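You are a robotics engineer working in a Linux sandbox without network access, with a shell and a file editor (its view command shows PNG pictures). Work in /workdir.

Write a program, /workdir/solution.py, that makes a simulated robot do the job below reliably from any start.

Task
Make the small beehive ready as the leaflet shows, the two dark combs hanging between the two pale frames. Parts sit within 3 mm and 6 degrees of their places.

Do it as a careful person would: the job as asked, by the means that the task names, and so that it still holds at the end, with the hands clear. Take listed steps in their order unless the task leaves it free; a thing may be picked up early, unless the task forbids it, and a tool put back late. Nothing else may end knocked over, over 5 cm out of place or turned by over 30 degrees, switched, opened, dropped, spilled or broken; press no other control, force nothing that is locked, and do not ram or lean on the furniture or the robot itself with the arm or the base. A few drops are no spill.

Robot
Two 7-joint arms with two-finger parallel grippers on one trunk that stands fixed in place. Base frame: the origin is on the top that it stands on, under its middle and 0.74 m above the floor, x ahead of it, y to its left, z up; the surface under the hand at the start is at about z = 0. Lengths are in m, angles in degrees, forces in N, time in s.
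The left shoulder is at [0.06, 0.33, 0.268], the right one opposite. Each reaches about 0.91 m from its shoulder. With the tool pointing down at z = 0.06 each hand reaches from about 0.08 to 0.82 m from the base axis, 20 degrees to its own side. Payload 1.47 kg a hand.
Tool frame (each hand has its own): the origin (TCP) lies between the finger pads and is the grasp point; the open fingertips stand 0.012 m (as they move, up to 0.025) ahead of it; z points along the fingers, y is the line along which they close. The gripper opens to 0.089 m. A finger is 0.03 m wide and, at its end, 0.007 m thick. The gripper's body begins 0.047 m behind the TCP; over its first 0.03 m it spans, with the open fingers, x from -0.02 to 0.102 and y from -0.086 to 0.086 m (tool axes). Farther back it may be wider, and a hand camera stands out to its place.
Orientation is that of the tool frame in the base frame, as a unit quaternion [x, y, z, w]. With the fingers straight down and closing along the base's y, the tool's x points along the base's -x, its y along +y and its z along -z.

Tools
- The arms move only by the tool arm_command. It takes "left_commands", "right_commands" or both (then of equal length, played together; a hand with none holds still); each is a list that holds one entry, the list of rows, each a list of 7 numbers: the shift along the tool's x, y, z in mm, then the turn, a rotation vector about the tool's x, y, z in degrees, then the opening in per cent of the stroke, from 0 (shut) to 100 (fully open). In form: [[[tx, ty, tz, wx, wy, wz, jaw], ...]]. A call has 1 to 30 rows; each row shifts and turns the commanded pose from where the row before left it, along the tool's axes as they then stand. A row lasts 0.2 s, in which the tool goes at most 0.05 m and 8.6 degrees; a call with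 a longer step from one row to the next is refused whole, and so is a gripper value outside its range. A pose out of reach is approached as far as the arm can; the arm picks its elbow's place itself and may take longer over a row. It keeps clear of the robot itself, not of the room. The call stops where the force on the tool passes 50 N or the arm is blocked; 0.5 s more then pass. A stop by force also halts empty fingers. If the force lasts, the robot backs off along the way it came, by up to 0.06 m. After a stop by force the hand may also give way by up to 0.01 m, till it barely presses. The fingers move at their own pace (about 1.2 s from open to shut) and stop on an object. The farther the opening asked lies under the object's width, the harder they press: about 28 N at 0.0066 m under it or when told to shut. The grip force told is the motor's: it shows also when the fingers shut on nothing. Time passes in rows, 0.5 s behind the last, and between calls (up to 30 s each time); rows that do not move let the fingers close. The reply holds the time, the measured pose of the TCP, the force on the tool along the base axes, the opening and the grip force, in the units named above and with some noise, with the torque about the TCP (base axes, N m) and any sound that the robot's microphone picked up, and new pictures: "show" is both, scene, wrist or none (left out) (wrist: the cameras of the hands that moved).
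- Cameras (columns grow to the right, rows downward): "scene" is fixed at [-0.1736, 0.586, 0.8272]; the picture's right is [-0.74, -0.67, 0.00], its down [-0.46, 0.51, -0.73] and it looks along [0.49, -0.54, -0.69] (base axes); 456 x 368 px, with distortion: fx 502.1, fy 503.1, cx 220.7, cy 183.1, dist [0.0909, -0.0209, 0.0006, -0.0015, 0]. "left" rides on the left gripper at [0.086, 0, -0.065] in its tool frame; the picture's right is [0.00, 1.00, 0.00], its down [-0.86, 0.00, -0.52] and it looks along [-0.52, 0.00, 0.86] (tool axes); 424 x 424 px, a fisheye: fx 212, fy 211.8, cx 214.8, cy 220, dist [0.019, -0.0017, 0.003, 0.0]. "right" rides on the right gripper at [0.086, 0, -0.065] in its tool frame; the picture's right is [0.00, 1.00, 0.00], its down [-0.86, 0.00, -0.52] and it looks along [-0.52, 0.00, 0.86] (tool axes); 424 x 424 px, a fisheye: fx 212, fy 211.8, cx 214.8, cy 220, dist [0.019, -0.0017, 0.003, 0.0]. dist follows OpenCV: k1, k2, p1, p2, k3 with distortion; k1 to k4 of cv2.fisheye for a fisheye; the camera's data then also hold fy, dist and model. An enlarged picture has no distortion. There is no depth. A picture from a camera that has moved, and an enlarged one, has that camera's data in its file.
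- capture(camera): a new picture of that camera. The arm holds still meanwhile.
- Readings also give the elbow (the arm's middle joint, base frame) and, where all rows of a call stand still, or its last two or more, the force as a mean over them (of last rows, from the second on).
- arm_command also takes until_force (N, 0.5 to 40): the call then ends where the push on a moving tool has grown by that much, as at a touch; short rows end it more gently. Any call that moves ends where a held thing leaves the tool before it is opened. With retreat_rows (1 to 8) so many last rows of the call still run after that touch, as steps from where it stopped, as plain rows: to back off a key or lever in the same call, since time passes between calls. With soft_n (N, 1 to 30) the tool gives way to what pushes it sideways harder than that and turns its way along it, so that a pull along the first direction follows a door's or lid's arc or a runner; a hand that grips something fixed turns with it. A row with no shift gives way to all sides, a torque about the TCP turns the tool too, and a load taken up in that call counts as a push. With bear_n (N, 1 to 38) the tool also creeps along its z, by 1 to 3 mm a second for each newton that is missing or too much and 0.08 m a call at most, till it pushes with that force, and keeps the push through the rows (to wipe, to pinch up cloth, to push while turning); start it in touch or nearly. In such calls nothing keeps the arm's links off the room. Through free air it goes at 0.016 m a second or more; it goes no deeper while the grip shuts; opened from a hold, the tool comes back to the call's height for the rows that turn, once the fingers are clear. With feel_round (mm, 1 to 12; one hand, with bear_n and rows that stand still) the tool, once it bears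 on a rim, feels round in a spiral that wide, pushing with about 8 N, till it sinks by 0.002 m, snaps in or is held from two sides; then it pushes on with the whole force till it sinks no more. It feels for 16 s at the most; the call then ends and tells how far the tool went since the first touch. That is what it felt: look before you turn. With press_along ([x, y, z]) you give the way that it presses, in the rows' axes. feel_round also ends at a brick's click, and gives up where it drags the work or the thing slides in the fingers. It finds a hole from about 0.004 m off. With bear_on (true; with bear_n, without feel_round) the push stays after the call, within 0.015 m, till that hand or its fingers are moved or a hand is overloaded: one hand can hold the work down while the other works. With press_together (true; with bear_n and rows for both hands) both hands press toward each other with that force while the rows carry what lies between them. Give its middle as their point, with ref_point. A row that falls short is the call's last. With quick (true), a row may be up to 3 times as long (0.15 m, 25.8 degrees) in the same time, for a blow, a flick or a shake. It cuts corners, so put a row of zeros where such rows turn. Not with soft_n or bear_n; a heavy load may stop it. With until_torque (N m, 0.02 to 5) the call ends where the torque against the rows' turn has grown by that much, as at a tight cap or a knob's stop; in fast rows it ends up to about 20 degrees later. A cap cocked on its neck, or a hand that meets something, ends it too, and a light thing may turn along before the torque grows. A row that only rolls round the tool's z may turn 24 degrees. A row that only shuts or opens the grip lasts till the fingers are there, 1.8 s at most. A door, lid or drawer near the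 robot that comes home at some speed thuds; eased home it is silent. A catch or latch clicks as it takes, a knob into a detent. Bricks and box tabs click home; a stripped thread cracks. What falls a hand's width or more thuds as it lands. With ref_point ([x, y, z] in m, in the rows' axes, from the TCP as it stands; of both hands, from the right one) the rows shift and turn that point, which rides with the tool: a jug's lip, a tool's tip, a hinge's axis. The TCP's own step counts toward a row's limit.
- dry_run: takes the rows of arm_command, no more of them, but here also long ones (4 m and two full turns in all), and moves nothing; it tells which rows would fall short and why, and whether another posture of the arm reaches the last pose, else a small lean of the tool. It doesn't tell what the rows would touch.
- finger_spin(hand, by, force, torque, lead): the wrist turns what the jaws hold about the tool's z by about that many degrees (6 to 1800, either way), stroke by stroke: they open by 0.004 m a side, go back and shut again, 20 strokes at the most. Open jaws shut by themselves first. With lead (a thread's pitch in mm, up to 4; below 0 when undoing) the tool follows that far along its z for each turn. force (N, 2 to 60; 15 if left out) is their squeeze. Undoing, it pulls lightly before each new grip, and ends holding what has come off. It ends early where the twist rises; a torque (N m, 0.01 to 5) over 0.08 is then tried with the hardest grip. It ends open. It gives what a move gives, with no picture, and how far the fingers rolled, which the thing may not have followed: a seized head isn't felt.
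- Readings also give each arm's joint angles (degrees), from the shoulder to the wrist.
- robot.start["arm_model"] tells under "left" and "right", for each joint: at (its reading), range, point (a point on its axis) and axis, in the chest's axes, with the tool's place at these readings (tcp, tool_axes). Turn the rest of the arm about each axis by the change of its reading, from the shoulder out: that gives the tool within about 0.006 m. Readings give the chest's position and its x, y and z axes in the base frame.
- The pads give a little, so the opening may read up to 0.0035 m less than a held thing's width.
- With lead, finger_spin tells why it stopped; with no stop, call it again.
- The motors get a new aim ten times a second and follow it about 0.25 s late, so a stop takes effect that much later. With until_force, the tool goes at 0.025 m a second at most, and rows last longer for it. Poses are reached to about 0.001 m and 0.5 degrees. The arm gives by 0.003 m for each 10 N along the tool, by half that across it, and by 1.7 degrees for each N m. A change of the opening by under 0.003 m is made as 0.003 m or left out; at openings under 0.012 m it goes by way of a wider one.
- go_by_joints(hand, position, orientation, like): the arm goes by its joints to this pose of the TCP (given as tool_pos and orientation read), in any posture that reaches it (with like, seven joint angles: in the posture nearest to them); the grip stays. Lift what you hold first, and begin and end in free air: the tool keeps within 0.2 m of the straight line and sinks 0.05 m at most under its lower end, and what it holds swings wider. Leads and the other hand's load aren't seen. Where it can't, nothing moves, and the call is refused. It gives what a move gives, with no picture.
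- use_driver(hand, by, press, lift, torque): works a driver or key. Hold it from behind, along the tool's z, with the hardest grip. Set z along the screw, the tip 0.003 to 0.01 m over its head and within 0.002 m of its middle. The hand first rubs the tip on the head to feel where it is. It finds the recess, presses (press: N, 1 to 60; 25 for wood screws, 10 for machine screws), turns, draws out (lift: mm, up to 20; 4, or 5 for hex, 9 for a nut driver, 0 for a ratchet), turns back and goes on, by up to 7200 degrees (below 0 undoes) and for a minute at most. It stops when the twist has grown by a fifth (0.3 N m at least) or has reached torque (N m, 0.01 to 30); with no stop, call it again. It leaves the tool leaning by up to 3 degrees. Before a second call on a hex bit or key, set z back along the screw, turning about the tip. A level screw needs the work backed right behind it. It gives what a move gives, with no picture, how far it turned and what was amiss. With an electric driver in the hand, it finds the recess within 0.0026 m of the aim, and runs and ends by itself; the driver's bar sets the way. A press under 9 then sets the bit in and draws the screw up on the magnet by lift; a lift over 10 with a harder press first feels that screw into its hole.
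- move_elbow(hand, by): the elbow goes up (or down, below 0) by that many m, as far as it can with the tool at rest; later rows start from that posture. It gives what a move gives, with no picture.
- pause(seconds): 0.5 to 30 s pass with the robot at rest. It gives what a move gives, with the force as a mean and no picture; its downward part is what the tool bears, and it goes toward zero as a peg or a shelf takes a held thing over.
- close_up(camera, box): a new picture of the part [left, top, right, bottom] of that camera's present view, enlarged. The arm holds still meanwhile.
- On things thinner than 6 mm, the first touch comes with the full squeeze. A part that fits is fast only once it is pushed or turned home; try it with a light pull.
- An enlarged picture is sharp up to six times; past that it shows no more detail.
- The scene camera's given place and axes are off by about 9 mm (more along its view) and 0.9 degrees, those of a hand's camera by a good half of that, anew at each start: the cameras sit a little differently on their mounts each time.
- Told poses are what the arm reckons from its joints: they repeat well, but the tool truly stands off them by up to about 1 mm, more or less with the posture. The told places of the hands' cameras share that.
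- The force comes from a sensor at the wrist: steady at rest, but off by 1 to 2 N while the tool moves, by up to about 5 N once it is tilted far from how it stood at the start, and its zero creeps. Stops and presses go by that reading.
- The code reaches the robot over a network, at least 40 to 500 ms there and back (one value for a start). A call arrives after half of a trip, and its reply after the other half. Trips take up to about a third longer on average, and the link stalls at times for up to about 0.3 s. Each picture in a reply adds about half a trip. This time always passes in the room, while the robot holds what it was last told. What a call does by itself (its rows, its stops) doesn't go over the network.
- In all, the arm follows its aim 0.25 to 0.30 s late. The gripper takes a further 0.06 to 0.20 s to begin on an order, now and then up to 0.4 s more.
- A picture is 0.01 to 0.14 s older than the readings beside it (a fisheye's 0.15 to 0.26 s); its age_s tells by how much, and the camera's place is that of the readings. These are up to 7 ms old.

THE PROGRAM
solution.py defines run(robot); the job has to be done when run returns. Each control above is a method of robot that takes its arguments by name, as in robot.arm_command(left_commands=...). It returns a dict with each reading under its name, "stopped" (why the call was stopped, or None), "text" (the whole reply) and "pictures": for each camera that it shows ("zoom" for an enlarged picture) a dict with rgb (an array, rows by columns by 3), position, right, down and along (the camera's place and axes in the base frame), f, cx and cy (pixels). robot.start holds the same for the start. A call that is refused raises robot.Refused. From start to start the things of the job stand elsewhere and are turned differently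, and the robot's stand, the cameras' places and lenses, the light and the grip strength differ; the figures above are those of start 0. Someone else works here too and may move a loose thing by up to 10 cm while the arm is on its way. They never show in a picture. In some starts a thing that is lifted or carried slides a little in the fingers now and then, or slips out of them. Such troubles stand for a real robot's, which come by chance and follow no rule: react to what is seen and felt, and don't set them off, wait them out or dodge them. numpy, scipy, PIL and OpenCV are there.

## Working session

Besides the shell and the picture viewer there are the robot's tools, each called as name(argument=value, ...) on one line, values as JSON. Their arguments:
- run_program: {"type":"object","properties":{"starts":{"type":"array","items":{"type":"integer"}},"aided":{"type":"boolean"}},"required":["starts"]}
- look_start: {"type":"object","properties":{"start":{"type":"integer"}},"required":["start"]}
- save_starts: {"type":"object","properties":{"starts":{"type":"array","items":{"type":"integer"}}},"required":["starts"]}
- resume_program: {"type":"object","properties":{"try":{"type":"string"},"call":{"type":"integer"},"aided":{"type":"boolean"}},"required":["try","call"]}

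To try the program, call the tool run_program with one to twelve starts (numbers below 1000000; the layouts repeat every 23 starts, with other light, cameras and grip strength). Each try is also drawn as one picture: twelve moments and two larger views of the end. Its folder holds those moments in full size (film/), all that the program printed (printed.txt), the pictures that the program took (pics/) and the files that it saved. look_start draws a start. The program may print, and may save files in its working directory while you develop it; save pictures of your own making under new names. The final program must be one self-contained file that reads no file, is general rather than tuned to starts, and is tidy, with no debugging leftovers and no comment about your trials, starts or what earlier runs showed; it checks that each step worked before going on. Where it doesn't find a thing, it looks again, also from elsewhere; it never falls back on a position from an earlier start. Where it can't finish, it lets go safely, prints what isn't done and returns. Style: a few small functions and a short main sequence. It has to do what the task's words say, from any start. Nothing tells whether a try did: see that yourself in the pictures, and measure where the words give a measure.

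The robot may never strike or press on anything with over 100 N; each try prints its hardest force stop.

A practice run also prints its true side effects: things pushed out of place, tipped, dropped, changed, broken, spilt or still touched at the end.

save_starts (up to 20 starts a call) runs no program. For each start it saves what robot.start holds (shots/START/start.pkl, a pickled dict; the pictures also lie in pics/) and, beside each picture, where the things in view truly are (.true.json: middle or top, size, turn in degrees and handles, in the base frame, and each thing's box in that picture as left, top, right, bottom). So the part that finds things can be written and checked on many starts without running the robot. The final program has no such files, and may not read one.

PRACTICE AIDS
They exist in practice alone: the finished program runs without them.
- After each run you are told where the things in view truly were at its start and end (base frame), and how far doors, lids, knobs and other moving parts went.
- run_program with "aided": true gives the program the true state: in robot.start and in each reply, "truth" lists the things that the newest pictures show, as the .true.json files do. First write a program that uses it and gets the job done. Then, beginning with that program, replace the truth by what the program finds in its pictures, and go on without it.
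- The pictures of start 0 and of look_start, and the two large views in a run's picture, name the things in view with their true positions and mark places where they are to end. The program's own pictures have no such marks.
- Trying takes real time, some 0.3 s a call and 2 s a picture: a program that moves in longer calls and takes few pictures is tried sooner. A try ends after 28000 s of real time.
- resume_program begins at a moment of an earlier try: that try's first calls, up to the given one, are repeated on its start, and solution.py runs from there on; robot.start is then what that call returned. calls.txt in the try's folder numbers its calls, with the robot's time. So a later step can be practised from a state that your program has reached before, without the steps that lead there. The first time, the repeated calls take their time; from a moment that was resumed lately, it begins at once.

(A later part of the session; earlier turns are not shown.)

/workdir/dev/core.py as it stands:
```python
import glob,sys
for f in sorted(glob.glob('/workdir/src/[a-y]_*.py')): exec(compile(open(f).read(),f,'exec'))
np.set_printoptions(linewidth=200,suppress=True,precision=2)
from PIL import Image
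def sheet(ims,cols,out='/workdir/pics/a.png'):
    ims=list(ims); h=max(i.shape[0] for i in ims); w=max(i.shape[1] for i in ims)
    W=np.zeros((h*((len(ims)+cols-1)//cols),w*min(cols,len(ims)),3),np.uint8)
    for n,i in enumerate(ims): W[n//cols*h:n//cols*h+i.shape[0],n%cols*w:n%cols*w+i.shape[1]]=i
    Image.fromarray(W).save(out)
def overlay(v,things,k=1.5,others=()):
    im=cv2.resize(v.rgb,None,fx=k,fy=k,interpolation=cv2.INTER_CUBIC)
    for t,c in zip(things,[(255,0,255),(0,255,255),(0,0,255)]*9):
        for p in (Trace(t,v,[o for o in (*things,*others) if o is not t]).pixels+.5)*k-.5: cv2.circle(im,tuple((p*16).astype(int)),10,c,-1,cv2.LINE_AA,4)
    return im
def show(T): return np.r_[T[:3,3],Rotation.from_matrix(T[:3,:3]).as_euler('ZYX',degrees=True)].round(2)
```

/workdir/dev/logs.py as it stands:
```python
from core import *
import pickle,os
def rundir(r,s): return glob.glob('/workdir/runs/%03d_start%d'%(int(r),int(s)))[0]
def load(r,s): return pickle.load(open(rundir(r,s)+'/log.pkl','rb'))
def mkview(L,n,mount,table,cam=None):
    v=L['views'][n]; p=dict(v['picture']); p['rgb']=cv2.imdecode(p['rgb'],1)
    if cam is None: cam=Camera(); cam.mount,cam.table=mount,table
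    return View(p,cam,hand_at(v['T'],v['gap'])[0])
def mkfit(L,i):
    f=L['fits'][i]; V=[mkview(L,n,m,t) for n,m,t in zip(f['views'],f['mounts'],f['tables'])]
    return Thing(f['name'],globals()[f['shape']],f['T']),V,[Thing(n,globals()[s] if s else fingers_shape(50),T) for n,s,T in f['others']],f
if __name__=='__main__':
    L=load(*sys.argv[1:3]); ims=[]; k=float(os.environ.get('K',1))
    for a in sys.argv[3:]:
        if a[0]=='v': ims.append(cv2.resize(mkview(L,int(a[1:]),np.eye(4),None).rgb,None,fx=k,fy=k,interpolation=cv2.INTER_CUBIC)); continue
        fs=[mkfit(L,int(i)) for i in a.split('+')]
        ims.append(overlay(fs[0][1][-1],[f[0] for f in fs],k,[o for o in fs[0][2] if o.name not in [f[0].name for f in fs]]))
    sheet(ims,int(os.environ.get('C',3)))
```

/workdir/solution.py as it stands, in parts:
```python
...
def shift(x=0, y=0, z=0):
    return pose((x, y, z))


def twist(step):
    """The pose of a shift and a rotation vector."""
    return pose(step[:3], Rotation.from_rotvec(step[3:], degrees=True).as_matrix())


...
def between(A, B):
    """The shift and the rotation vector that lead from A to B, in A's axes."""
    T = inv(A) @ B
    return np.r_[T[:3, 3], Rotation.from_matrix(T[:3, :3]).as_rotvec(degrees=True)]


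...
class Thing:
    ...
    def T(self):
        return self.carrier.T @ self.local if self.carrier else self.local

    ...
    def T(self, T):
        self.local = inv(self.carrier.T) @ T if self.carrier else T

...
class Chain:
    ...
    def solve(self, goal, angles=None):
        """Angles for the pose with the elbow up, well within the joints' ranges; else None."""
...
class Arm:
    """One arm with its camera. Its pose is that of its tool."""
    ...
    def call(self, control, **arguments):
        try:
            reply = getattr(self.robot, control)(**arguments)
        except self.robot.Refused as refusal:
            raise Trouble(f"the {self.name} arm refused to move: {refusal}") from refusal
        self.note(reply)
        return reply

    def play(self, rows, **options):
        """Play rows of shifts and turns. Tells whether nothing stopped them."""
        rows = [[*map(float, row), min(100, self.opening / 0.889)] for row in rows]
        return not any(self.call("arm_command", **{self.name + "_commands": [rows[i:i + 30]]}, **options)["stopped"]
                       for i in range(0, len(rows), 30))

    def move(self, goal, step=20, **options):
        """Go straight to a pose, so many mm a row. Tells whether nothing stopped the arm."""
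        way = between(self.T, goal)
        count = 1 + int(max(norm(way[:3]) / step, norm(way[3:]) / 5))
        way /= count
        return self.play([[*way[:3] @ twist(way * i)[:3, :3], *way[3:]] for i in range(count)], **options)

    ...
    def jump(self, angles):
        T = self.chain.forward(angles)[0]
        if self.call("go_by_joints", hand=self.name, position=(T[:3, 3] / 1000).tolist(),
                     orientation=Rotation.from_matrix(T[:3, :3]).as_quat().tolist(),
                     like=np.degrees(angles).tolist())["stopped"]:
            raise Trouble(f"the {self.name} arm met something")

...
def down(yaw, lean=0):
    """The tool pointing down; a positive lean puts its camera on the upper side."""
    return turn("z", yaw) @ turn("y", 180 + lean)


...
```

```bash
cd /workdir; cut -c1-230 runs/014_start0/log.txt | sed -n '14,200p'
```

```text
  40.2 find hive share 0.61 [346.1  11.   -4.  -13.2   0.    0. ] 2.2s
  40.2 find leaflet share 0.71 [638.1  71.2  -1.9 -81.    0.    0. ] 1.5s
  46.4     r go 0  [ 330.    12.6  270.2  -50.7    0.  -179.9] gap 88.9 F [-0.1  0.1 -0.4] [ 51  -8   0 119   0  69 102] 
  50.3     r go 0  [329.6 -18.1 210.4  48.9  -0.  179.7] gap 88.9 F [-0.2 -0.3 -0.2] [ 50 -10   0 130   0  59   0] 
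  54.3     r go 0  [359.8 -13.4 270.4 149.    0.2 179.8] gap 88.9 F [-0.3  0.  -0.4] [  47   -8   -1  119    0   69 -102] 
  55.4 fit#0 hive [7, 8, 9, 10, 11, 12, 13, 14] share 0.69 d [ 3.8  3.1  0.   0.   0.  -0.2] at [349.9  14.1   0.  -13.4   0.    0. ] [ 0.1 -0.2  2.6  0.7 -0.  -0.5]
  55.4 fit#1 hive [7, 8, 9, 10, 11, 12, 13, 14] share 0.70 d [ 0.9 -0.4  0.   0.   0.  -0. ] at [350.9  13.8   0.  -13.4   0.    0. ] [ 0.5  0.1  3.3  0.9 -0.1 -0.5]
  59.3     r go 0  [ 149.  -620.4  399.9   -0.     0.1  179.9] gap 88.9 F [-0.2 -0.1 -0.2] [-69 -32  -2 118  -1  94 -71] 
  62.5     l go 0  [ 365.1    9.6  269.6 -148.8    0.1 -179.9] gap 88.9 F [0.3 0.2 0. ] [  44   -7    2  118    0   69 -103] 
  66.6     l go 0  [335.   14.5 210.3 -49.    0.  180. ] gap 88.9 F [ 0.  -0.1  0.2] [ 44  -8   4 129   1  59  -1] 
  70.6     l go 0  [ 335.9  -16.5  270.7   51.2   -0.2 -179.9] gap 88.9 F [-0.2 -0.2 -0.2] [ 45  -6   6 117   1  70 102] 
  71.7 fit#2 hive [2, 3, 4, 5, 6, 15, 16, 17] share 0.74 d [-6.7 -3.4  0.   0.   0.  -0.1] at [344.2  10.4   0.  -13.5   0.    0. ] [-3.8  1.6 -4.5 -0.3  0.2  0.6]
  71.7 fit#3 hive [2, 3, 4, 5, 6, 15, 16, 17] share 0.74 d [-0. -0.  0.  0.  0.  0.] at [344.2  10.4   0.  -13.5   0.    0. ] [-3.8  1.5 -4.5 -0.3  0.2  0.6]
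  71.7 find full holder share 0.74 [265.5 313.2   1.1 -96.    0.    0. ] 2.1s
  71.7 find roof share 0.72 [ 514.9 -266.7    1.4  175.8    0.     0. ] 1.2s
  71.7 find crown board share 0.81 [ 275.6 -276.2   -1.9  -87.4    0.     0. ] 1.6s
  71.7 find feeder trough share 0.61 [616.3 343.2   3.5  99.4   0.    0. ] 1.0s
  71.7 find entrance slide share 0.85 [297.6 503.9   4.4 -14.9   0.   71. ] 0.8s
  71.7 find queen cage share 0.63 [ 183.  -499.1   -0.1   -0.8    0.     0. ] 0.5s
  71.7 find float share 0.85 [478.7 329.3   1.4   1.    0.    0. ] 1.1s
  71.7 find float share 0.84 [478.7 329.3   1.3   1.5   0.    0. ] 1.1s
  71.7 find feed bung share 0.78 [ 388.1 -569.     0.9   -1.9    0.     0. ] 0.6s
  71.7 find cage stand share 0.78 [ 291.2 -442.2   -0.8  -90.3    0.     0. ] 1.1s
  71.7 ===== queen excluder [272.5 380.3  13.1 -96.    0.    0. ]
  85.9     l ar 1  [ 335.9  -16.5  270.4   51.1   -0.2 -179.9] gap 14.3 F [-0.2 -0.1 -0.2]  
  89.1     l go 0  [272.8 380.3 179.6  -6.1  -0.1 179.7] gap 14.3 F [0.2 0.  0.2] [-13 -53  -1 166   0  68 -19] 
  90.2 fit#4 queen excluder [18] share 0.77 d [ 1.8  0.1  1.2 -0.2  0.2  0. ] at [274.2 380.2  14.3 -96.   -0.2  -0.2] 
  91.1     l ar 1  [ 274.6  381.   165.5   -6.1    0.3 -179.9] gap 14.3 F [ 0.  -0.3  0.2]  
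  91.9     l ar 1  [274.7 380.4 164.4  -5.6  -0.1 179.7] gap 14.3 F [0.  0.2 0.1]  
  92.7     l ar 1  [ 274.8  380.2  165.4   -6.2    0.3 -179.9] gap 14.3 F [0.2 0.  0. ]  
  93.5     l ar 1  [274.9 381.9 165.1  -6.1   0.3 179.3] gap 14.3 F [0. 0. 0.]  
  94.5 fit#5 queen excluder [19] share 0.73 d [-0.7 -0.2 -0.7  0.   0.2  0.2] at [273.3 380.1  13.6 -95.8  -0.2  -0.4] 
  94.5 fit#6 queen excluder [18, 19] share 0.72 d [ 0.5  0.1  0.4 -0.   0.1 -0.1] at [273.6 380.2  14.  -95.9  -0.2  -0.5] 
  95.7     l ar 2  [274.3 380.3 142.9  -5.6   0.6 179.7] gap 14.3 F [0.1 0.  0.2]  
  96.5     l ar 1  [275.  380.9 144.   -6.    0.2 180. ] gap 14.3 F [0.2 0.1 0.1]  
  97.3     l ar 1  [275.2 381.2 143.1  -5.8   0.7 179.5] gap 14.3 F [ 0.1 -0.1 -0.1]  
  98.1     l ar 1  [275.  379.5 143.7  -5.8   0.3 179.9] gap 14.3 F [-0.3  0.  -0.1]  
 100.5     l ar 9 4 [274.6 380.4 119.4  -5.8   0.5 179.9] gap 14.3 F [ 0.1 -0.1  0.2]  
 101.8     l ar 1  [274.6 380.4 119.3  -5.8   0.5 179.9] gap 4.7 F [ 0.1  0.  -0.1]  
 103.8     l ar 7  [274.9 380.9 143.4  -5.8   0.5 179.9] gap 4.7 F [-0.1  0.  -0.6]  
 106.4     l ar 10  [274.9 380.  260.4  -5.8   0.5 179.9] gap 4.7 F [ 0.1  0.2 -0.3]  
 110.0     l go 0  [ 391.6   -0.9  260.2   76.2   -0.2 -180. ] gap 4.7 F [ 0.2  0.2 -0.5] [ 40  -1   5 113   0  68 121] 
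 111.1 fit#7 queen excluder [20] share 0.87 d [-2.9 -0.2  2.8  0.  -0.7  0.4] at [390.5  -4.6 151.9 -13.8  -0.   -0.6] 
 111.1 fit#8 hive [20] share 0.85 d [-0.5  0.3  0.2  0.   0.   0.1] at [343.7  10.7   0.2 -13.4   0.    0. ] 
 112.2     l ar 1  [ 391.1    2.3  260.9   76.7   -0.8 -179.7] gap 4.7 F [ 0.4 -0.1 -0.4]  
 112.9     l ar 1  [391.    2.2 259.8  77.2  -0.6 179.7] gap 4.7 F [ 0.2 -0.2 -0.6]  
 113.7     l ar 1  [ 391.4    1.8  259.8   77.2   -1.  -179.9] gap 4.7 F [ 0.  -0.3 -0.4]  
 114.5     l ar 1  [ 391.8    1.5  259.9   77.2   -0.9 -179.8] gap 4.7 F [-0.1 -0.1 -0.6]  
 116.8     l ar 8 5 [ 390.9    3.2  220.7   77.2   -0.2 -179.7] gap 4.7 F [ 0.1  0.  -0.9]  
 117.9 fit#9 queen excluder [21] share 0.87 d [-0.8 -0.2  0.3 -0.   0.4  0. ] at [389.8  -0.4 113.2 -13.2   0.   -0.1] 
 117.9 fit#10 hive [21] share 0.81 d [ 0.1  0.1  0.3  0.   0.  -0.1] at [343.9  10.8   0.5 -13.4   0.    0. ] 
 118.9     l ar 1  [ 391.6    2.4  221.1   76.7   -0.2 -179.9] gap 4.7 F [ 0.  -0.2 -0.6]  
 119.7     l ar 1  [391.2   2.9 222.4  77.2  -0.6 179.8] gap 4.7 F [ 0.1 -0.2 -0.6]  
 121.2     l ar 1  [ 391.8    3.2  221.3   77.2   -0.5 -179.5] gap 4.7 F [ 0.1  0.1 -0.3]  
 122.0     l ar 1  [ 391.4    3.6  221.4   76.8   -0.2 -179.9] gap 4.7 F [ 0.1 -0.3 -0.6]  
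 123.0     l ar 2 5 [ 391.9    2.5  214.    77.2   -0.2 -180. ] gap 4.7 F [ 0.3  0.  -0.4]  
 123.8     l ar 1  [ 391.9    2.4  213.9   77.2   -0.2 -180. ] gap 4.7 F [ 0.2 -0.2  1.1]  
 124.6     l ar 1  [ 391.4    3.4  213.1   76.9   -0.9 -180. ] gap 4.7 F [-0.3  0.   2.4]  
 125.5     l ar 1  [ 392.3    3.4  213.2   77.1   -0.7 -179.7] gap 4.7 F [0.9 0.6 2.4]  
 126.2     l ar 1  [ 392.     3.4  213.3   77.2   -0.5 -179.9] gap 4.7 F [0.1 1.3 4.5]  
 127.5     l ar 6 3 [ 392.2    3.1  213.1   77.1   -0.1 -179.8] gap 4.7 F [ 0.  -0.4  0.9]  STOP stopped in row 4 (left hand): the force on the tool changed by as much as was asked; the commanded pose now lies on the row's line, a
 128.3     l ar 1  [ 391.3    2.6  213.1   76.9   -0.1 -179.9] gap 4.7 F [ 0.3 -0.1  0.3]  
 129.1     l ar 1  [ 392.7    2.4  213.1   77.1    0.  -179.8] gap 4.7 F [-0.2 -0.2  0.5]  
 129.9     l ar 1  [392.4   3.5 212.9  77.1  -0.4 180. ] gap 4.7 F [ 0.1 -0.1  0. ]  
 130.7     l ar 1  [ 392.1    2.3  212.8   76.7   -0.5 -179.9] gap 4.7 F [ 0.3 -0.2  0. ]  
 131.8     l ar 6 3 [ 392.8    2.4  212.9   76.7   -0.5 -179.9] gap 4.7 F [-0.1 -0.5  0.7]  STOP stopped in row 3 (left hand): the force on the tool changed by as much as was asked; the commanded pose now lies on the row's line, a
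 132.6     l ar 1  [390.7   3.3 212.9  77.2  -0.6 180. ] gap 4.7 F [ 0.4 -0.3  0.1]  
 133.4     l ar 1  [ 390.8    3.4  213.1   77.2   -0.2 -179.7] gap 4.7 F [ 0.  -0.3  0.7]  
 134.2     l ar 1  [ 391.3    2.9  213.    77.2   -0.3 -179.6] gap 4.7 F [-0.1  0.1  0.3]  
 135.0     l ar 1  [391.    2.8 212.8  76.8  -0.5 179.6] gap 4.7 F [ 0.3 -0.2 -0.3]  
 136.2     l ar 6 3 [391.    2.6 212.7  76.8  -0.7 179.8] gap 4.7 F [0.  0.  0.4]  STOP stopped in row 3 (left hand): the force on the tool changed by as much as was asked; the commanded pose now lies on the row's line, as far alo
 136.9     l ar 1  [392.3   4.5 213.2  77.2   0.  180. ] gap 4.7 F [ 0.2 -0.6  0.7]  
 137.7     l ar 1  [ 391.7    3.4  213.    76.8   -0.4 -179.7] gap 4.7 F [ 0.4 -0.6  0.2]  
 138.5     l ar 1  [ 391.7    3.4  213.    76.9   -0.4 -179.7] gap 4.7 F [0.  0.  0.4]  
 139.3     l ar 1  [ 392.4    4.2  213.2   77.4   -0.2 -180. ] gap 4.7 F [-0.2 -0.2  0.5]  
 140.4     l ar 6 3 [392.4   4.1 213.1  77.4  -0.3 179.9] gap 4.7 F [-0.1  0.1  0.7]  STOP stopped in row 3 (left hand): the force on the tool changed by as much as was asked; the commanded pose now lies on the row's line, as far 
 141.2     l ar 1  [ 391.3    1.7  213.    76.9   -0.3 -180. ] gap 4.7 F [0.  0.1 0.2]  
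 142.0     l ar 1  [ 392.4    2.4  212.7   76.9   -0.4 -179.6] gap 4.7 F [-0.1  0.  -0.2]  
 142.8     l ar 1  [390.9   2.3 212.9  76.9  -0.4 180. ] gap 4.7 F [ 0.4 -0.1  0. ]  
 143.5     l ar 1  [ 391.     2.4  212.9   77.    -0.3 -180. ] gap 4.7 F [ 0.  -0.2  0. ]  
 144.6     l ar 6 3 [ 392.2    2.4  212.9   77.    -0.3 -180. ] gap 4.7 F [-0.1 -0.2  0.6]  STOP stopped in row 2 (left hand): the force on the tool changed by as much as was asked; the commanded pose now lies on the row's line, a
 144.6 TROUBLE it would not go in
 144.6 Traceback (most recent call last):
  File "solution.py", line 1071, in run
    try: _run(_Spy(robot))
         ~~~~^^^^^^^^^^^^^
  File "solution.py", line 997, in run
    bench.install(part)
    ~~~~~~~~~~~~~^^^^^^
  File "solution.py", line 1055, in _install2
    try: _install(self, part)
         ~~~~~~~~^^^^^^^^^^^^
  File "solution.py", line 990, in install
    self.put(arm, grasp, inv(part.base.T) @ goal)
    ~~~~~~~~^^^^^^^^^^^^^^^^^^^^^^^^^^^^^^^^^^^^^
  File "solution.py", line 964, in put
    raise Trouble("it would not go in")
<run_path>.Trouble: it would not go in
```

```bash
cd /workdir; cut -c1-200 runs/014_start5/log.txt | grep -v "go 0" | head -75
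```

```text
   1.2     l ar 3  [ 388.    51.3  399.1  180.    -0.1 -179.9] gap 88.7 F [ 0.2  0.3 -0.3]  
   2.2     r ar 2  [ 376.  -268.2  400.2 -180.     0.   179.9] gap 88.7 F [-0.1  0.1  0. ]  
  39.6 find hive share 0.55 [ 330.4 -188.8   -1.2   90.4    0.     0. ] 1.9s
  39.6 find leaflet share 0.78 [ 610.9 -160.1    3.9  -78.     0.     0. ] 1.5s
  53.8 fit#0 hive [7, 8, 9, 10, 11, 12, 13, 14] share 0.54 d [-1.  -1.7  0.   0.   0.   0.3] at [ 329.4 -190.6    0.    90.7    0.     0. ] [-0.1 -1.3 -0.7 -0.3  0.3 -0.2]
  53.8 fit#1 hive [7, 8, 9, 10, 11, 12, 13, 14] share 0.54 d [-0.  0.  0.  0.  0. -0.] at [ 329.4 -190.5    0.    90.7    0.     0. ] [-0.1 -1.3 -0.8 -0.4  0.3 -0.2]
  69.8 fit#2 hive [2, 3, 4, 5, 6, 15, 16, 17] share 0.65 d [ 4.5 -0.8  0.   0.   0.  -0. ] at [ 333.9 -191.4    0.    90.7    0.     0. ] [ 0.7 -1.4  1.   0.4 -0.3  0.1]
  69.8 fit#3 hive [2, 3, 4, 5, 6, 15, 16, 17] share 0.65 d [-0.  0.  0.  0.  0. -0.] at [ 333.9 -191.4    0.    90.7    0.     0. ] [ 0.8 -1.3  1.1  0.4 -0.4  0.1]
  69.8 find full holder share 0.58 [288.3  99.4   2.4 -85.8   0.    0. ] 2.1s
  69.8 find roof share 0.76 [ 443.8 -580.1    1.3   92.4    0.     0. ] 1.2s
  69.8 find crown board share 0.77 [ 268.1 -480.     2.2  -87.7    0.     0. ] 1.6s
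  69.8 find feeder trough share 0.59 [410.2   3.1   1.2  -8.    0.    0. ] 1.1s
  69.8 find entrance slide share 0.65 [516.7 167.1   4.2 -71.2   0.   71. ] 0.8s
  69.8 find queen cage share 0.56 [ 315.8 -682.5    8.3    1.5    0.     0. ] 0.4s
  69.8 find float share 0.70 [381.7 312.6   2.2  -7.7   0.    0. ] 1.2s
  69.8 find float share 0.68 [101.6 -42.6  -0.5  49.6   0.    0. ] 1.2s
  69.8 find feed bung share 0.82 [ 146.9 -472.6    4.8    2.1    0.     0. ] 0.6s
  69.8 find cage stand share 0.54 [ 308.6 -414.1    0.4 -177.5    0.     0. ] 1.0s
  69.8 ===== queen excluder [283.4 166.7  14.4 -85.8   0.    0. ]
  88.6     r ar 1  [ 150.6 -619.8  399.5    0.1   -0.  -179.9] gap 13.6 F [-0.1  0.1  0.1]  
  93.2 fit#4 queen excluder [18] share 0.72 d [ 4.9 -3.3  1.1  0.6  0.  -0. ] at [288.3 163.8  15.5 -85.9   0.6   0. ] 
  94.3     r ar 1  [ 288.5  162.3  166.3 -175.9    0.4  179.6] gap 13.6 F [0.1 0.4 0.1]  
  95.1     r ar 1  [ 288.5  162.3  166.3 -175.9   -0.1  179.5] gap 13.6 F [-0.1  0.2 -0.3]  
  96.1 fit#5 queen excluder [19] share 0.85 d [ 0.5 -0.3 -0.6 -0.1  0.2  0.1] at [288.6 163.5  14.9 -85.8   0.5  -0.2] 
  96.1 fit#6 queen excluder [18, 19] share 0.75 d [ 0.9  0.2 -0.8  0.  -0.4  0. ] at [289.9 163.7  14.1 -85.8   0.5   0.2] 
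  97.3     r ar 2  [ 289.3  162.6  143.4 -175.9    0.4  179.2] gap 13.6 F [-0.1  0.3  0. ]  
  98.2     r ar 1  [ 289.   162.7  143.3 -175.3    0.4  179.7] gap 13.6 F [ 0.   0.  -0.2]  
  99.2     r ar 1  [ 289.5  163.2  144.1 -176.     0.   179.4] gap 13.6 F [-0.2 -0.1  0.1]  
 100.0     r ar 1  [ 289.3  162.   144.1 -176.     0.   179.4] gap 13.6 F [-0.1  0.2 -0.1]  
 102.4     r ar 9 4 [ 289.7  163.1  119.1 -175.5    0.5  179.4] gap 13.6 F [0.2 0.4 0.1]  
 103.7     r ar 1  [ 289.6  163.3  118.9 -175.5    0.5  179.3] gap 5.3 F [-0.1  1.5  0.3]  
 105.5     r ar 6  [ 290.2  162.9  143.1 -175.5    0.4  179.6] gap 4.8 F [-0.1  0.3 -0.6]  
 108.1     r ar 10  [ 288.5  162.6  259.9 -175.4    0.4  179.6] gap 4.8 F [ 0.2  0.1 -0.6]  
 113.0 fit#7 queen excluder [20] share 0.42 d [ 0.5 -1.1 -0.2 -0.3 -1.6 -2.4] at [ 331.9 -142.8  155.3   93.     0.2    1.6] 
 113.0 fit#8 hive [20] share 0.75 d [-3.4  1.2  3.1  0.   0.  -0.2] at [ 330.5 -190.1    3.1   90.5    0.     0. ] 
 114.2     r ar 1  [ 329.4 -143.7  259.7   -1.4   -1.3 -179.8] gap 4.8 F [ 0.   0.1 -0.3]  
 115.2     r ar 1  [ 328.4 -143.3  260.5   -2.    -1.3 -179.7] gap 4.8 F [-0.2  0.1 -0.2]  
 116.1     r ar 1  [ 329.  -144.3  260.    -1.4   -1.8 -179.9] gap 4.8 F [ 0.1  0.1 -0.4]  
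 116.9     r ar 1  [ 328.9 -143.3  259.5   -2.    -1.1 -179.8] gap 4.8 F [ 0.1  0.2 -0.3]  
 119.1     r ar 8 5 [ 328.9 -143.8  219.9   -2.    -1.1 -179.8] gap 4.8 F [-0.1  0.3 -0.1]  
 120.1 fit#9 queen excluder [21] share 0.63 d [-0.9 -1.2 -2.7 -0.2  3.   1.2] at [ 333.7 -141.3  118.5   88.9    0.2   -2.9] 
 120.1 fit#10 hive [21] share 0.74 d [ 0.1  0.4 -0.1  0.   0.  -0.1] at [ 330.6 -189.7    3.    90.4    0.     0. ] 
 121.3     r ar 1  [ 330.8 -145.4  220.4   -0.2    1.1 -179.7] gap 4.8 F [-0.1  0.4 -0.3]  
 122.1     r ar 1  [ 331.1 -144.4  220.3   -0.2    1.7 -179.7] gap 4.8 F [ 0.1  0.2 -0.7]  
 122.9     r ar 1  [ 329.9 -144.6  221.    -0.7    1.7 -179.6] gap 4.8 F [ 0.1  0.1 -0.6]  
 123.8     r ar 1  [ 331.  -144.8  219.6   -0.2    1.7 -179.5] gap 4.8 F [ 0.1  0.2 -0.4]  
 124.8     r ar 2 5 [ 331.  -144.6  210.8   -0.7    1.7 -179.7] gap 4.8 F [-0.1  0.1 -0.3]  
 125.5     r ar 1  [ 329.8 -144.7  207.8   -0.2    1.1 -179.7] gap 4.8 F [ 0.1  0.2 -0.6]  
 127.1     r ar 1  [ 331.  -144.7  209.1   -0.7    1.8 -179.7] gap 4.8 F [-0.1  0.3 -0.9]  
 127.9     r ar 1  [ 330.4 -144.5  208.9   -0.7    1.7 -179.7] gap 4.8 F [ 0.3  0.2 -0.7]  
 128.7     r ar 1  [ 330.4 -144.5  208.6   -0.2    1.7 -179.7] gap 4.8 F [ 0.1  0.5 -0.6]  
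 130.5     r ar 6 3 [ 331.  -144.5  201.    -0.2    1.7 -179.7] gap 4.8 F [ 0.1  0.1 -0.5]  
 134.8     r ar 17 5 [ 330.6 -144.1  120.2   -0.5    1.3 -179.5] gap 4.8 F [-0.1  0.3  0. ]  STOP stopped in row 17 (right hand): the force on the tool changed by as much as was asked; the commanded p
 136.3     r ar 5  [ 330.3 -144.5  208.8   -0.5    1.6 -179.4] gap 4.8 F [ 0.3  0.2 -0.6]  
 137.1     r ar 1  [ 330.8 -143.2  208.4   -0.5    1.6 -179.4] gap 4.8 F [ 0.3  0.4 -0.7]  
 137.9     r ar 1  [ 332.1 -144.1  209.2   -0.5    1.7 -179.9] gap 4.8 F [-0.2  0.1 -0.8]  
 138.7     r ar 1  [ 330.  -144.2  209.    -0.3    1.4 -179.4] gap 4.8 F [ 1.4 -0.1 -0.3]  
 140.5     r ar 6 3 [ 330.5 -144.2  200.4   -0.5    1.6 -179.5] gap 4.8 F [ 0.1  0.1 -0.3]  
 144.5     r ar 17 5 [ 329.9 -143.9  120.4   -0.7    1.5 -179.8] gap 5.3 F [ 1.2 -3.   0.3]  
 145.6     r ar 7 3 [ 329.9 -144.   120.2   -0.6    1.4 -179.7] gap 5.3 F [-0.5 -0.1  0.5]  STOP stopped in row 3 (right hand): the force on the tool changed by as much as was asked; the commanded pos
 147.2     r ar 5  [ 330.7 -144.9  208.9   -0.6    1.9 -179.7] gap 4.8 F [ 0.5  0.2 -0.3]  
 148.0     r ar 1  [ 330.6 -144.9  208.2   -0.6    1.4 -179.3] gap 4.8 F [ 0.2  0.3 -0.5]  
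 148.7     r ar 1  [ 331.8 -145.7  209.7   -0.6    1.9 -179.7] gap 4.8 F [ 0.1  0.4 -0.7]  
 149.5     r ar 1  [ 329.9 -144.6  209.    -0.1    1.4 -179.7] gap 4.8 F [ 0.   0.3 -0.4]  
 151.3     r ar 6 3 [ 331.3 -145.6  200.6   -0.3    1.8 -179.2] gap 5.3 F [ 0.1  1.6 -0.4]  
 155.3     r ar 17 5 [ 330.7 -144.7  120.9   -0.2    1.6 -179.5] gap 5.3 F [-0.5  3.3  0.5]  
 156.5     r ar 7 3 [ 330.6 -144.5  120.1   -0.3    1.5 -179.5] gap 5.3 F [-0.2  1.   0.3]  STOP stopped in row 3 (right hand): the force on the tool changed by as much as was asked; the commanded pos
 158.3     r ar 5  [ 329.7 -145.3  209.2   -0.8    1.5 -179.9] gap 4.8 F [ 0.2  0.7 -0.8]  
 159.1     r ar 1  [ 330.5 -144.5  209.1   -0.8    1.8 -179.4] gap 4.8 F [ 0.7  0.1 -0.4]  
 159.8     r ar 1  [ 330.2 -144.8  207.8   -0.3    1.7 -179.4] gap 4.8 F [ 0.2  0.4 -0.2]  
 160.6     r ar 1  [ 330.1 -144.2  209.7   -0.3    1.3  180. ] gap 4.8 F [-0.1  0.  -0.4]  
 162.4     r ar 6 3 [ 330.  -144.7  200.9   -0.7    1.7 -179.7] gap 4.8 F [ 1.5 -0.4 -0.4]  
 166.4     r ar 17 5 [ 329.2 -144.2  120.1   -0.2    1.3 -179.7] gap 4.8 F [ 2.8 -0.2  1. ]  
 167.4     r ar 7 3 [ 329.  -144.3  119.9   -0.2    1.3 -179.5] gap 4.8 F [0.1 0.2 0.5]  STOP stopped in row 2 (right hand): the force on the tool changed by as much as was asked; the commanded pose n
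 169.0     r ar 5  [ 331.9 -144.2  209.    -0.7    2.1 -179.4] gap 4.8 F [ 0.  -0.1 -0.4]  
```

```bash
cd /workdir/dev; export OMP_NUM_THREADS=1; K=1.3 python3 logs.py 14 0 4 5 7+8 9+10 1 3 && echo ok
```

```text
ok
```

View /workdir/pics/a.png

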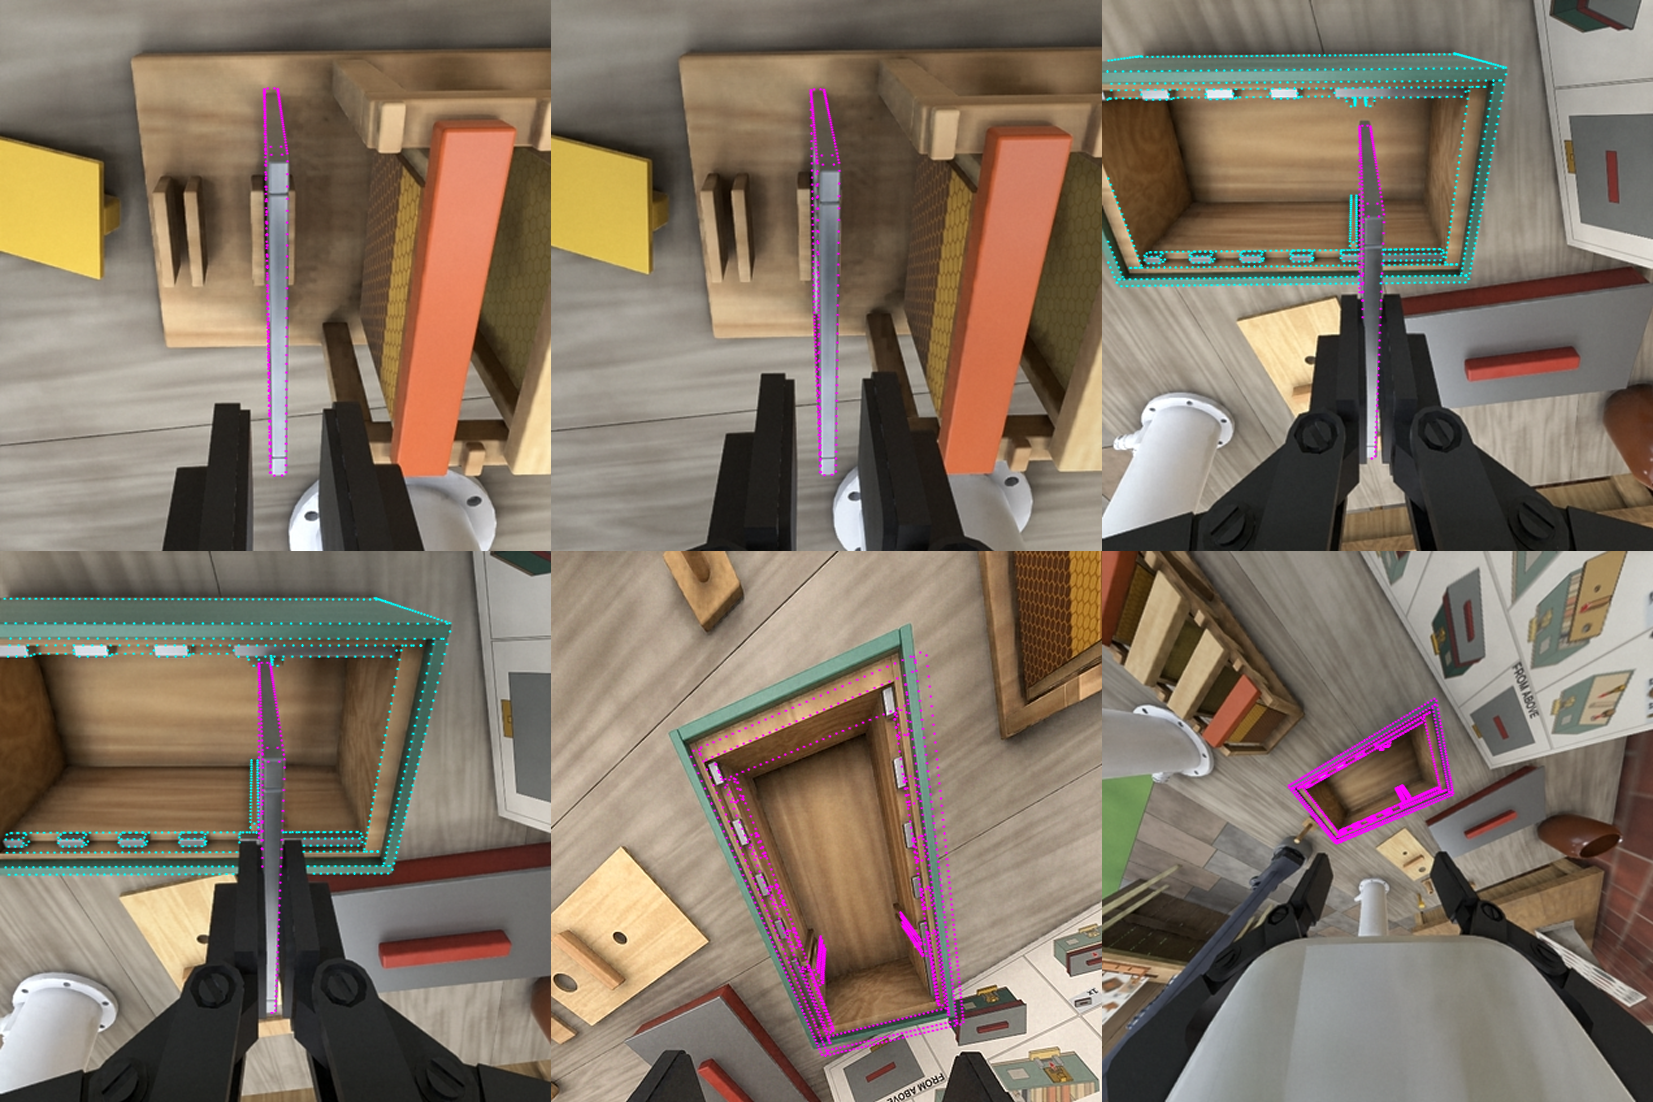

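```bash
cd /workdir; cat src/[a-e]_*.py > solution.py; cat >> solution.py <<'EOF'

np.set_printoptions(linewidth=200,suppress=True,precision=2)
def run(robot):
    out=open('log.txt','w')
    a=Arm(robot,'left',1); b=Arm(robot,'right',-1)
    a.move(shift(z=400-a.T[2,3])@a.T,40); b.move(shift(z=400-b.T[2,3])@b.T,40)
    b.jump(b.chain.solve(shift(150,-620,400)@down(180)))
    G=shift(380,100,330)@down(76)
    def test(name,rows,n,**kw):
        a.jump(a.chain.solve(G@shift(20,0,0))); a.jump(a.chain.solve(G)); a.call('pause',seconds=.5); C=a.T; q0=a.angles
        print('==',name,between(G,a.T),file=out)
        for i in range(n):
            a.play(rows,**kw)
            for r in rows: C=C@twist(np.array(r,float))
            e=between(C,a.T); q=a.angles; a.call('pause',seconds=.5)
            print(e,between(C,a.T),np.degrees(a.angles-q0).round(1),file=out)
    Z=[0]*6
    test('zero',[Z],4)
    test('x.3',[[.3,0,0,0,0,0]],10)
    test('x1+zeros',[[1,0,0,0,0,0],Z,Z,Z],8)
    test('y1',[[0,1,0,0,0,0]],8)
    test('z2',[[0,0,2,0,0,0]],8)
    test('z 10x1 until',[[0,0,1,0,0,0]]*10,6,until_force=3)
    test('z 3x10',[[0,0,10,0,0,0]]*3,3)
    test('ry.2',[[0,0,0,0,.2,0]],8)
    print('== jumps',file=out)
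    for i in range(8):
        H=G@shift(.5*i,0,0); a.jump(a.chain.solve(H,a.angles)); e=between(H,a.T); a.call('pause',seconds=.5); print(e,between(H,a.T),file=out)
    out.close()
EOF
```

```text
(no output)
```

run_program(starts=[0], aided=true)

```text
start 0: the program ran to its end; ended at 163 s after 153 calls; force stops 0; side effects: none; picture: runs/015_start0/film.png
truly, at the start (base frame, m): hive box middle [0.341, -0.004, 0.06], turned -13.0 degrees; foundation frame middle [0.259, 0.253, 0.062], turned -96.0 degrees; comb frame middle [0.268, 0.332, 0.062], turned -96.0 degrees; comb frame middle [0.255, 0.213, 0.062], turned -96.0 degrees; foundation frame middle [0.263, 0.293, 0.062], turned -96.0 degrees; queen excluder middle [0.273, 0.38, 0.061], turned -96.0 degrees; entrance slide middle [0.29, 0.474, 0.005], turned -15.0 degrees; feeder trough middle [0.617, 0.343, 0.049], turned 99.0 degrees; cork float middle [0.119, 0.028, 0.045], turned -89.0 degrees; cork float middle [0.479, 0.329, 0.045], turned -179.0 degrees; crown board middle [0.269, -0.279, 0.012], turned -87.0 degrees; queen cage middle [0.177, -0.502, 0.027], turned -133.0 degrees; feed bung middle [0.381, -0.572, 0.01], turned 16.0 degrees; hive roof middle [0.508, -0.269, 0.029], turned 176.0 degrees; frame holder middle [0.265, 0.313, 0.051], turned -96.0 degrees; leaflet middle [0.637, 0.069, 0.133], turned -81.0 degrees
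truly, at the end (base frame, m): hive box middle [0.341, -0.004, 0.06], turned -13.0 degrees; foundation frame middle [0.259, 0.253, 0.062], turned -96.0 degrees; comb frame middle [0.268, 0.332, 0.062], turned -96.0 degrees; comb frame middle [0.255, 0.213, 0.062], turned -96.0 degrees; foundation frame middle [0.263, 0.293, 0.062], turned -96.0 degrees; queen excluder middle [0.273, 0.38, 0.061], turned -96.0 degrees; entrance slide middle [0.29, 0.474, 0.005], turned -15.0 degrees; feeder trough middle [0.617, 0.343, 0.049], turned 99.0 degrees; cork float middle [0.119, 0.028, 0.045], turned -89.0 degrees; cork float middle [0.479, 0.329, 0.045], turned -179.0 degrees; crown board middle [0.269, -0.279, 0.012], turned -87.0 degrees; queen cage middle [0.177, -0.502, 0.027], turned -133.0 degrees; feed bung middle [0.381, -0.572, 0.01], turned 16.0 degrees; hive roof middle [0.508, -0.269, 0.029], turned 176.0 degrees; leaflet middle [0.637, 0.069, 0.133], turned -81.0 degrees; frame holder middle [0.265, 0.313, 0.051], turned -96.0 degrees
```

```bash
cd /workdir; cat runs/015_start0/log.txt
```

```text
== zero [ 0.17  0.27  0.4   0.07 -0.09  0.13]
[ 0.  0.  0.  0. -0.  0.] [ 0.  0.  0.  0. -0.  0.] [0.  0.  0.  0.  0.  0.  0.1]
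[ 0.  0.  0.  0. -0.  0.] [ 0.  0.  0.  0. -0.  0.] [0.  0.  0.  0.  0.  0.  0.1]
[ 0.  0.  0.  0. -0.  0.] [ 0.  0.  0.  0. -0.  0.] [0.  0.  0.  0.  0.  0.  0.1]
[ 0.  0.  0.  0. -0.  0.] [ 0.  0.  0.  0. -0.  0.] [0. 0. 0. 0. 0. 0. 0.]
== x.3 [-0.    0.41  0.8   0.07 -0.09  0.13]
[-0.28  0.1  -0.    0.   -0.    0.  ] [-0.28  0.1  -0.    0.   -0.    0.  ] [0. 0. 0. 0. 0. 0. 0.]
[-0.58  0.1  -0.    0.   -0.    0.  ] [-0.58  0.1  -0.    0.   -0.    0.  ] [0. 0. 0. 0. 0. 0. 0.]
[ 0.46 -0.34  0.5   0.   -0.    0.  ] [ 0.34 -0.41  0.3   0.   -0.    0.  ] [ 0.1  0.1  0.1 -0.1  0.1 -0.1  0.1]
[ 0.04 -0.41  0.3   0.   -0.    0.  ] [ 0.04 -0.41  0.3   0.   -0.    0.  ] [ 0.1  0.1  0.1 -0.1  0.1 -0.1  0.1]
[-0.26 -0.41  0.3   0.   -0.    0.  ] [-0.26 -0.41  0.3   0.   -0.    0.  ] [ 0.1  0.1  0.1 -0.1  0.1 -0.1  0.1]
[-0.56 -0.41  0.3   0.   -0.    0.  ] [-0.56 -0.41  0.3   0.   -0.    0.  ] [ 0.1  0.1  0.1 -0.1  0.1 -0.1  0.1]
[-0.86 -0.41  0.3   0.   -0.    0.  ] [-0.86 -0.41  0.3   0.   -0.    0.  ] [ 0.1  0.1  0.1 -0.1  0.1 -0.1  0.1]
[-0.07  0.24  0.2   0.   -0.    0.  ] [-0.17  0.26  0.2   0.   -0.    0.  ] [ 0.1  0.1  0.2 -0.1  0.1 -0.1  0.3]
[-0.18 -0.22 -0.1  -0.16  0.02  0.  ] [-0.3 -0.3 -0.5  0.  -0.   0. ] [ 0.1  0.2  0.2 -0.3  0.1  0.   0.3]
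[-0.48 -0.22 -0.4   0.   -0.    0.  ] [-0.6 -0.3 -0.4  0.  -0.   0. ] [ 0.1  0.2  0.2 -0.3  0.1  0.   0.3]
== x1+zeros [ 0.29  0.34  0.    0.07 -0.09  0.13]
[-0.47 -0.75  0.2   0.   -0.    0.  ] [-0.47 -0.75  0.2   0.   -0.    0.  ] [ 0.   0.2  0.  -0.2  0.   0.   0. ]
[-0.81 -0.2   0.4   0.   -0.    0.  ] [-0.81 -0.2   0.4   0.   -0.    0.  ] [ 0.1  0.1  0.1 -0.2  0.   0.   0.1]
[-0.33 -0.46  0.4   0.   -0.    0.  ] [-0.33 -0.46  0.5   0.   -0.    0.  ] [ 0.1  0.3  0.2 -0.3  0.   0.   0.3]
[-0.43  0.24  0.29  0.   -0.    0.  ] [-0.43  0.24  0.29  0.   -0.    0.  ] [ 0.1  0.2  0.3 -0.2  0.1  0.   0.4]
[ 0.02 -0.13  0.19  0.   -0.    0.  ] [ 0.02 -0.13  0.29  0.   -0.    0.  ] [ 0.2  0.4  0.4 -0.4  0.1 -0.1  0.5]
[-0.98 -0.13  0.29  0.   -0.    0.  ] [-0.98 -0.13  0.29  0.   -0.    0.  ] [ 0.2  0.4  0.4 -0.4  0.1 -0.1  0.5]
[-0.69 -0.35  0.29  0.   -0.    0.  ] [-0.69 -0.35  0.29  0.   -0.    0.  ] [ 0.3  0.5  0.5 -0.5  0.1 -0.1  0.7]
[-0.89 -0.04  0.49  0.   -0.    0.  ] [-0.89 -0.04  0.59  0.   -0.    0.  ] [ 0.3  0.5  0.6 -0.5  0.1 -0.1  0.8]
== y1 [ 0.12  0.07  0.3   0.07 -0.09  0.13]
[ 0.34  0.36 -0.1   0.   -0.    0.  ] [ 0.22  0.29  0.1   0.   -0.    0.  ] [ 0.1 -0.2  0.1  0.3  0.   0.   0.1]
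[-0.68  0.23 -0.2   0.   -0.    0.  ] [-0.68  0.23 -0.    0.   -0.    0.  ] [ 0.1 -0.4  0.   0.4  0.   0.   0.1]
[ 0.56 -0.36 -0.2   0.   -0.    0.  ] [ 0.46 -0.33 -0.2   0.   -0.    0.  ] [ 0.1 -0.4  0.1  0.5  0.   0.   0.2]
[-0.21 -0.34  0.1   0.   -0.    0.  ] [-0.12 -0.36 -0.    0.   -0.    0.  ] [ 0.1 -0.6  0.1  0.6  0.   0.   0.2]
[ 0.35  0.07  0.29  0.   -0.    0.  ] [ 0.23 -0.    0.19  0.   -0.    0.  ] [ 0.1 -0.8  0.2  0.8  0.   0.   0.3]
[-0.28 -0.15  0.19  0.   -0.    0.  ] [-0.21 -0.28  0.09  0.   -0.    0.  ] [ 0.1 -1.   0.2  1.   0.   0.1  0.2]
[ 0.01  0.42  0.49  0.   -0.    0.  ] [-0.13  0.25  0.49  0.   -0.    0.  ] [ 0.1 -1.3  0.2  1.2  0.1  0.1  0.3]
[-0.42  0.15  0.19  0.   -0.    0.  ] [-0.42  0.15  0.19  0.   -0.    0.  ] [ 0.1 -1.4  0.2  1.4  0.1  0.1  0.3]
== z2 [ 0.1  -0.02  0.6   0.07 -0.09  0.13]
[-0.12 -0.07 -0.1   0.   -0.    0.  ] [-0.09  0.03 -0.2   0.   -0.    0.  ] [ 0.  -0.1  0.   0.4  0.  -0.3  0. ]
[ 0.01  0.01  0.1  -0.16  0.02  0.  ] [ 0.01  0.   -0.1   0.   -0.    0.  ] [ 0.  -0.1  0.   0.7  0.  -0.6  0. ]
[-0.06  0.13  0.5  -0.16  0.02  0.  ] [ 0.03  0.1   0.2   0.   -0.    0.  ] [ 0.  -0.1  0.   1.1  0.1 -1.   0. ]
[ 0.11 -0.01  0.4   0.   -0.    0.  ] [ 0.01  0.01  0.3   0.   -0.    0.  ] [ 0.  -0.1  0.   1.5  0.1 -1.3  0. ]
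[-0.08  0.04  0.3   0.   -0.    0.  ] [-0.06  0.13  0.4   0.   -0.    0.  ] [ 0.  -0.1  0.   1.8  0.1 -1.7  0. ]
[ 0.07 -0.2  -0.5   0.   -0.    0.  ] [ 0.09 -0.11 -0.4   0.   -0.    0.  ] [ 0.  -0.1  0.   2.   0.1 -1.9  0. ]
[ 0.02  0.02 -0.2   0.   -0.    0.  ] [-0.   -0.08 -0.3   0.   -0.    0.  ] [ 0.  -0.1  0.   2.3  0.1 -2.2  0. ]
[ 0.02  0.02 -0.2  -0.16  0.02  0.  ] [ 0.05  0.12 -0.2   0.   -0.    0.  ] [ 0.  -0.1  0.   2.7  0.1 -2.6  0. ]
== z 10x1 until [ 0.51 -0.02  0.9   0.07 -0.09  0.13]
[ 0.14  0.5  -0.9   0.   -0.    0.  ] [ 0.16  0.59 -1.1   0.   -0.    0.  ] [-0.1 -0.1  0.   1.6  0.  -1.5  0. ]
[-0.19  0.39 -0.5   0.   -0.    0.  ] [-0.21  0.29 -0.6   0.   -0.    0.  ] [-0.1 -0.1  0.   3.2  0.  -3.2  0. ]
[-0.15  0.5   0.2  -0.16  0.02  0.  ] [-0.17  0.4  -0.1   0.   -0.    0.  ] [-0.1 -0.1  0.   4.9  0.  -4.9 -0.1]
[-0.2   0.22  0.1  -0.16  0.02  0.  ] [-0.13  0.1  -0.3   0.   -0.    0.  ] [-0.2  0.1  0.1  6.3  0.  -6.5 -0.1]
[-0.48  0.3  -0.3  -0.16  0.02  0.  ] [-0.5   0.21 -0.6   0.   -0.    0.  ] [-0.2  0.3  0.1  7.8  0.  -8.1 -0.1]
[-0.2   0.15  0.    0.   -0.    0.  ] [-0.22  0.05 -0.1   0.   -0.    0.  ] [-0.2  0.6  0.1  9.3  0.  -9.9 -0.1]
== z 3x10 [-0.1   0.02  0.9  -0.02 -0.16  0.13]
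[-0.26  0.28 -0.5   0.   -0.    0.  ] [-0.23  0.38 -0.2   0.   -0.    0.  ] [-0.1  0.   0.1  4.9  0.  -4.9  0. ]
[ 0.05  0.32  0.   -0.07  0.09  0.  ] [ 0.05  0.32 -0.2   0.09  0.07 -0.  ] [-0.2  0.6  0.2  9.3  0.  -9.9  0. ]
[ 0.11 -0.2  -0.3  -0.07  0.09  0.  ] [ 0.13 -0.1  -0.7   0.09  0.07 -0.  ] [ -0.3   1.7   0.2  13.2   0.1 -14.9  -0.1]
== ry.2 [ 0.02  0.1   0.9   0.07 -0.09  0.13]
[ 0.  -0.  -0.1 -0.  -0.2  0. ] [ 0.  -0.  -0.1 -0.  -0.2  0. ] [0. 0. 0. 0. 0. 0. 0.]
[-0.1   0.02 -0.2   0.01  0.33 -0.07] [-0.1   0.02 -0.    0.01  0.33 -0.07] [ 0.  -0.3 -0.3  0.4  0.6 -0.5 -0.4]
[-0.1   0.02 -0.1   0.01  0.13 -0.07] [-0.1   0.02 -0.1   0.01  0.13 -0.07] [ 0.  -0.3 -0.3  0.4  0.6 -0.5 -0.4]
[-0.1   0.02 -0.1   0.01 -0.07 -0.07] [-0.1   0.02 -0.1   0.01 -0.07 -0.07] [ 0.  -0.3 -0.3  0.4  0.6 -0.5 -0.4]
[-0.1   0.02 -0.   -0.34  0.19 -0.07] [-0.22 -0.05 -0.   -0.27  0.09 -0.  ] [ 0.  -0.2 -0.5  0.3  1.  -0.3 -0.8]
[-0.22 -0.05 -0.   -0.11 -0.13 -0.  ] [-0.22 -0.05 -0.   -0.27 -0.11 -0.  ] [ 0.  -0.2 -0.5  0.3  1.  -0.3 -0.8]
[-0.15  0.24 -0.    0.09 -0.02 -0.07] [-0.19  0.05 -0.    0.25 -0.04 -0.07] [ 0.  -0.6 -0.6  0.8  1.1 -0.9 -0.8]
[-0.41  0.   -0.01 -0.1   0.21 -0.  ] [-0.32 -0.02 -0.01 -0.1   0.21 -0.  ] [-0.1 -0.5 -0.8  0.7  1.5 -0.8 -1.2]
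== jumps
[-0.34 -0.12  0.4   0.11  0.23 -0.03] [-0.56 -0.17  0.3   0.11  0.23 -0.03]
[ 0.06  0.58  0.3   0.11  0.23 -0.03] [-0.06  0.51  0.3   0.11  0.23 -0.03]
[ 0.14 -0.39  0.5   0.02  0.16 -0.03] [ 0.14 -0.39  0.3   0.11  0.23 -0.03]
[-0.36 -0.39  0.3   0.11  0.23 -0.03] [-0.36 -0.39  0.3   0.11  0.23 -0.03]
[-0.16  0.36  0.5   0.11  0.23 -0.03] [-0.28  0.29  0.5   0.11  0.23 -0.03]
[-0.78  0.29  0.5   0.11  0.23 -0.03] [-0.78  0.29  0.5   0.11  0.23 -0.03]
[ 0.18 -0.07  0.5   0.11  0.23 -0.03] [ 0.06 -0.14  0.4   0.11  0.23 -0.03]
[-0.44 -0.14  0.4   0.11  0.23 -0.03] [-0.44 -0.14  0.4   0.11  0.23 -0.03]
```

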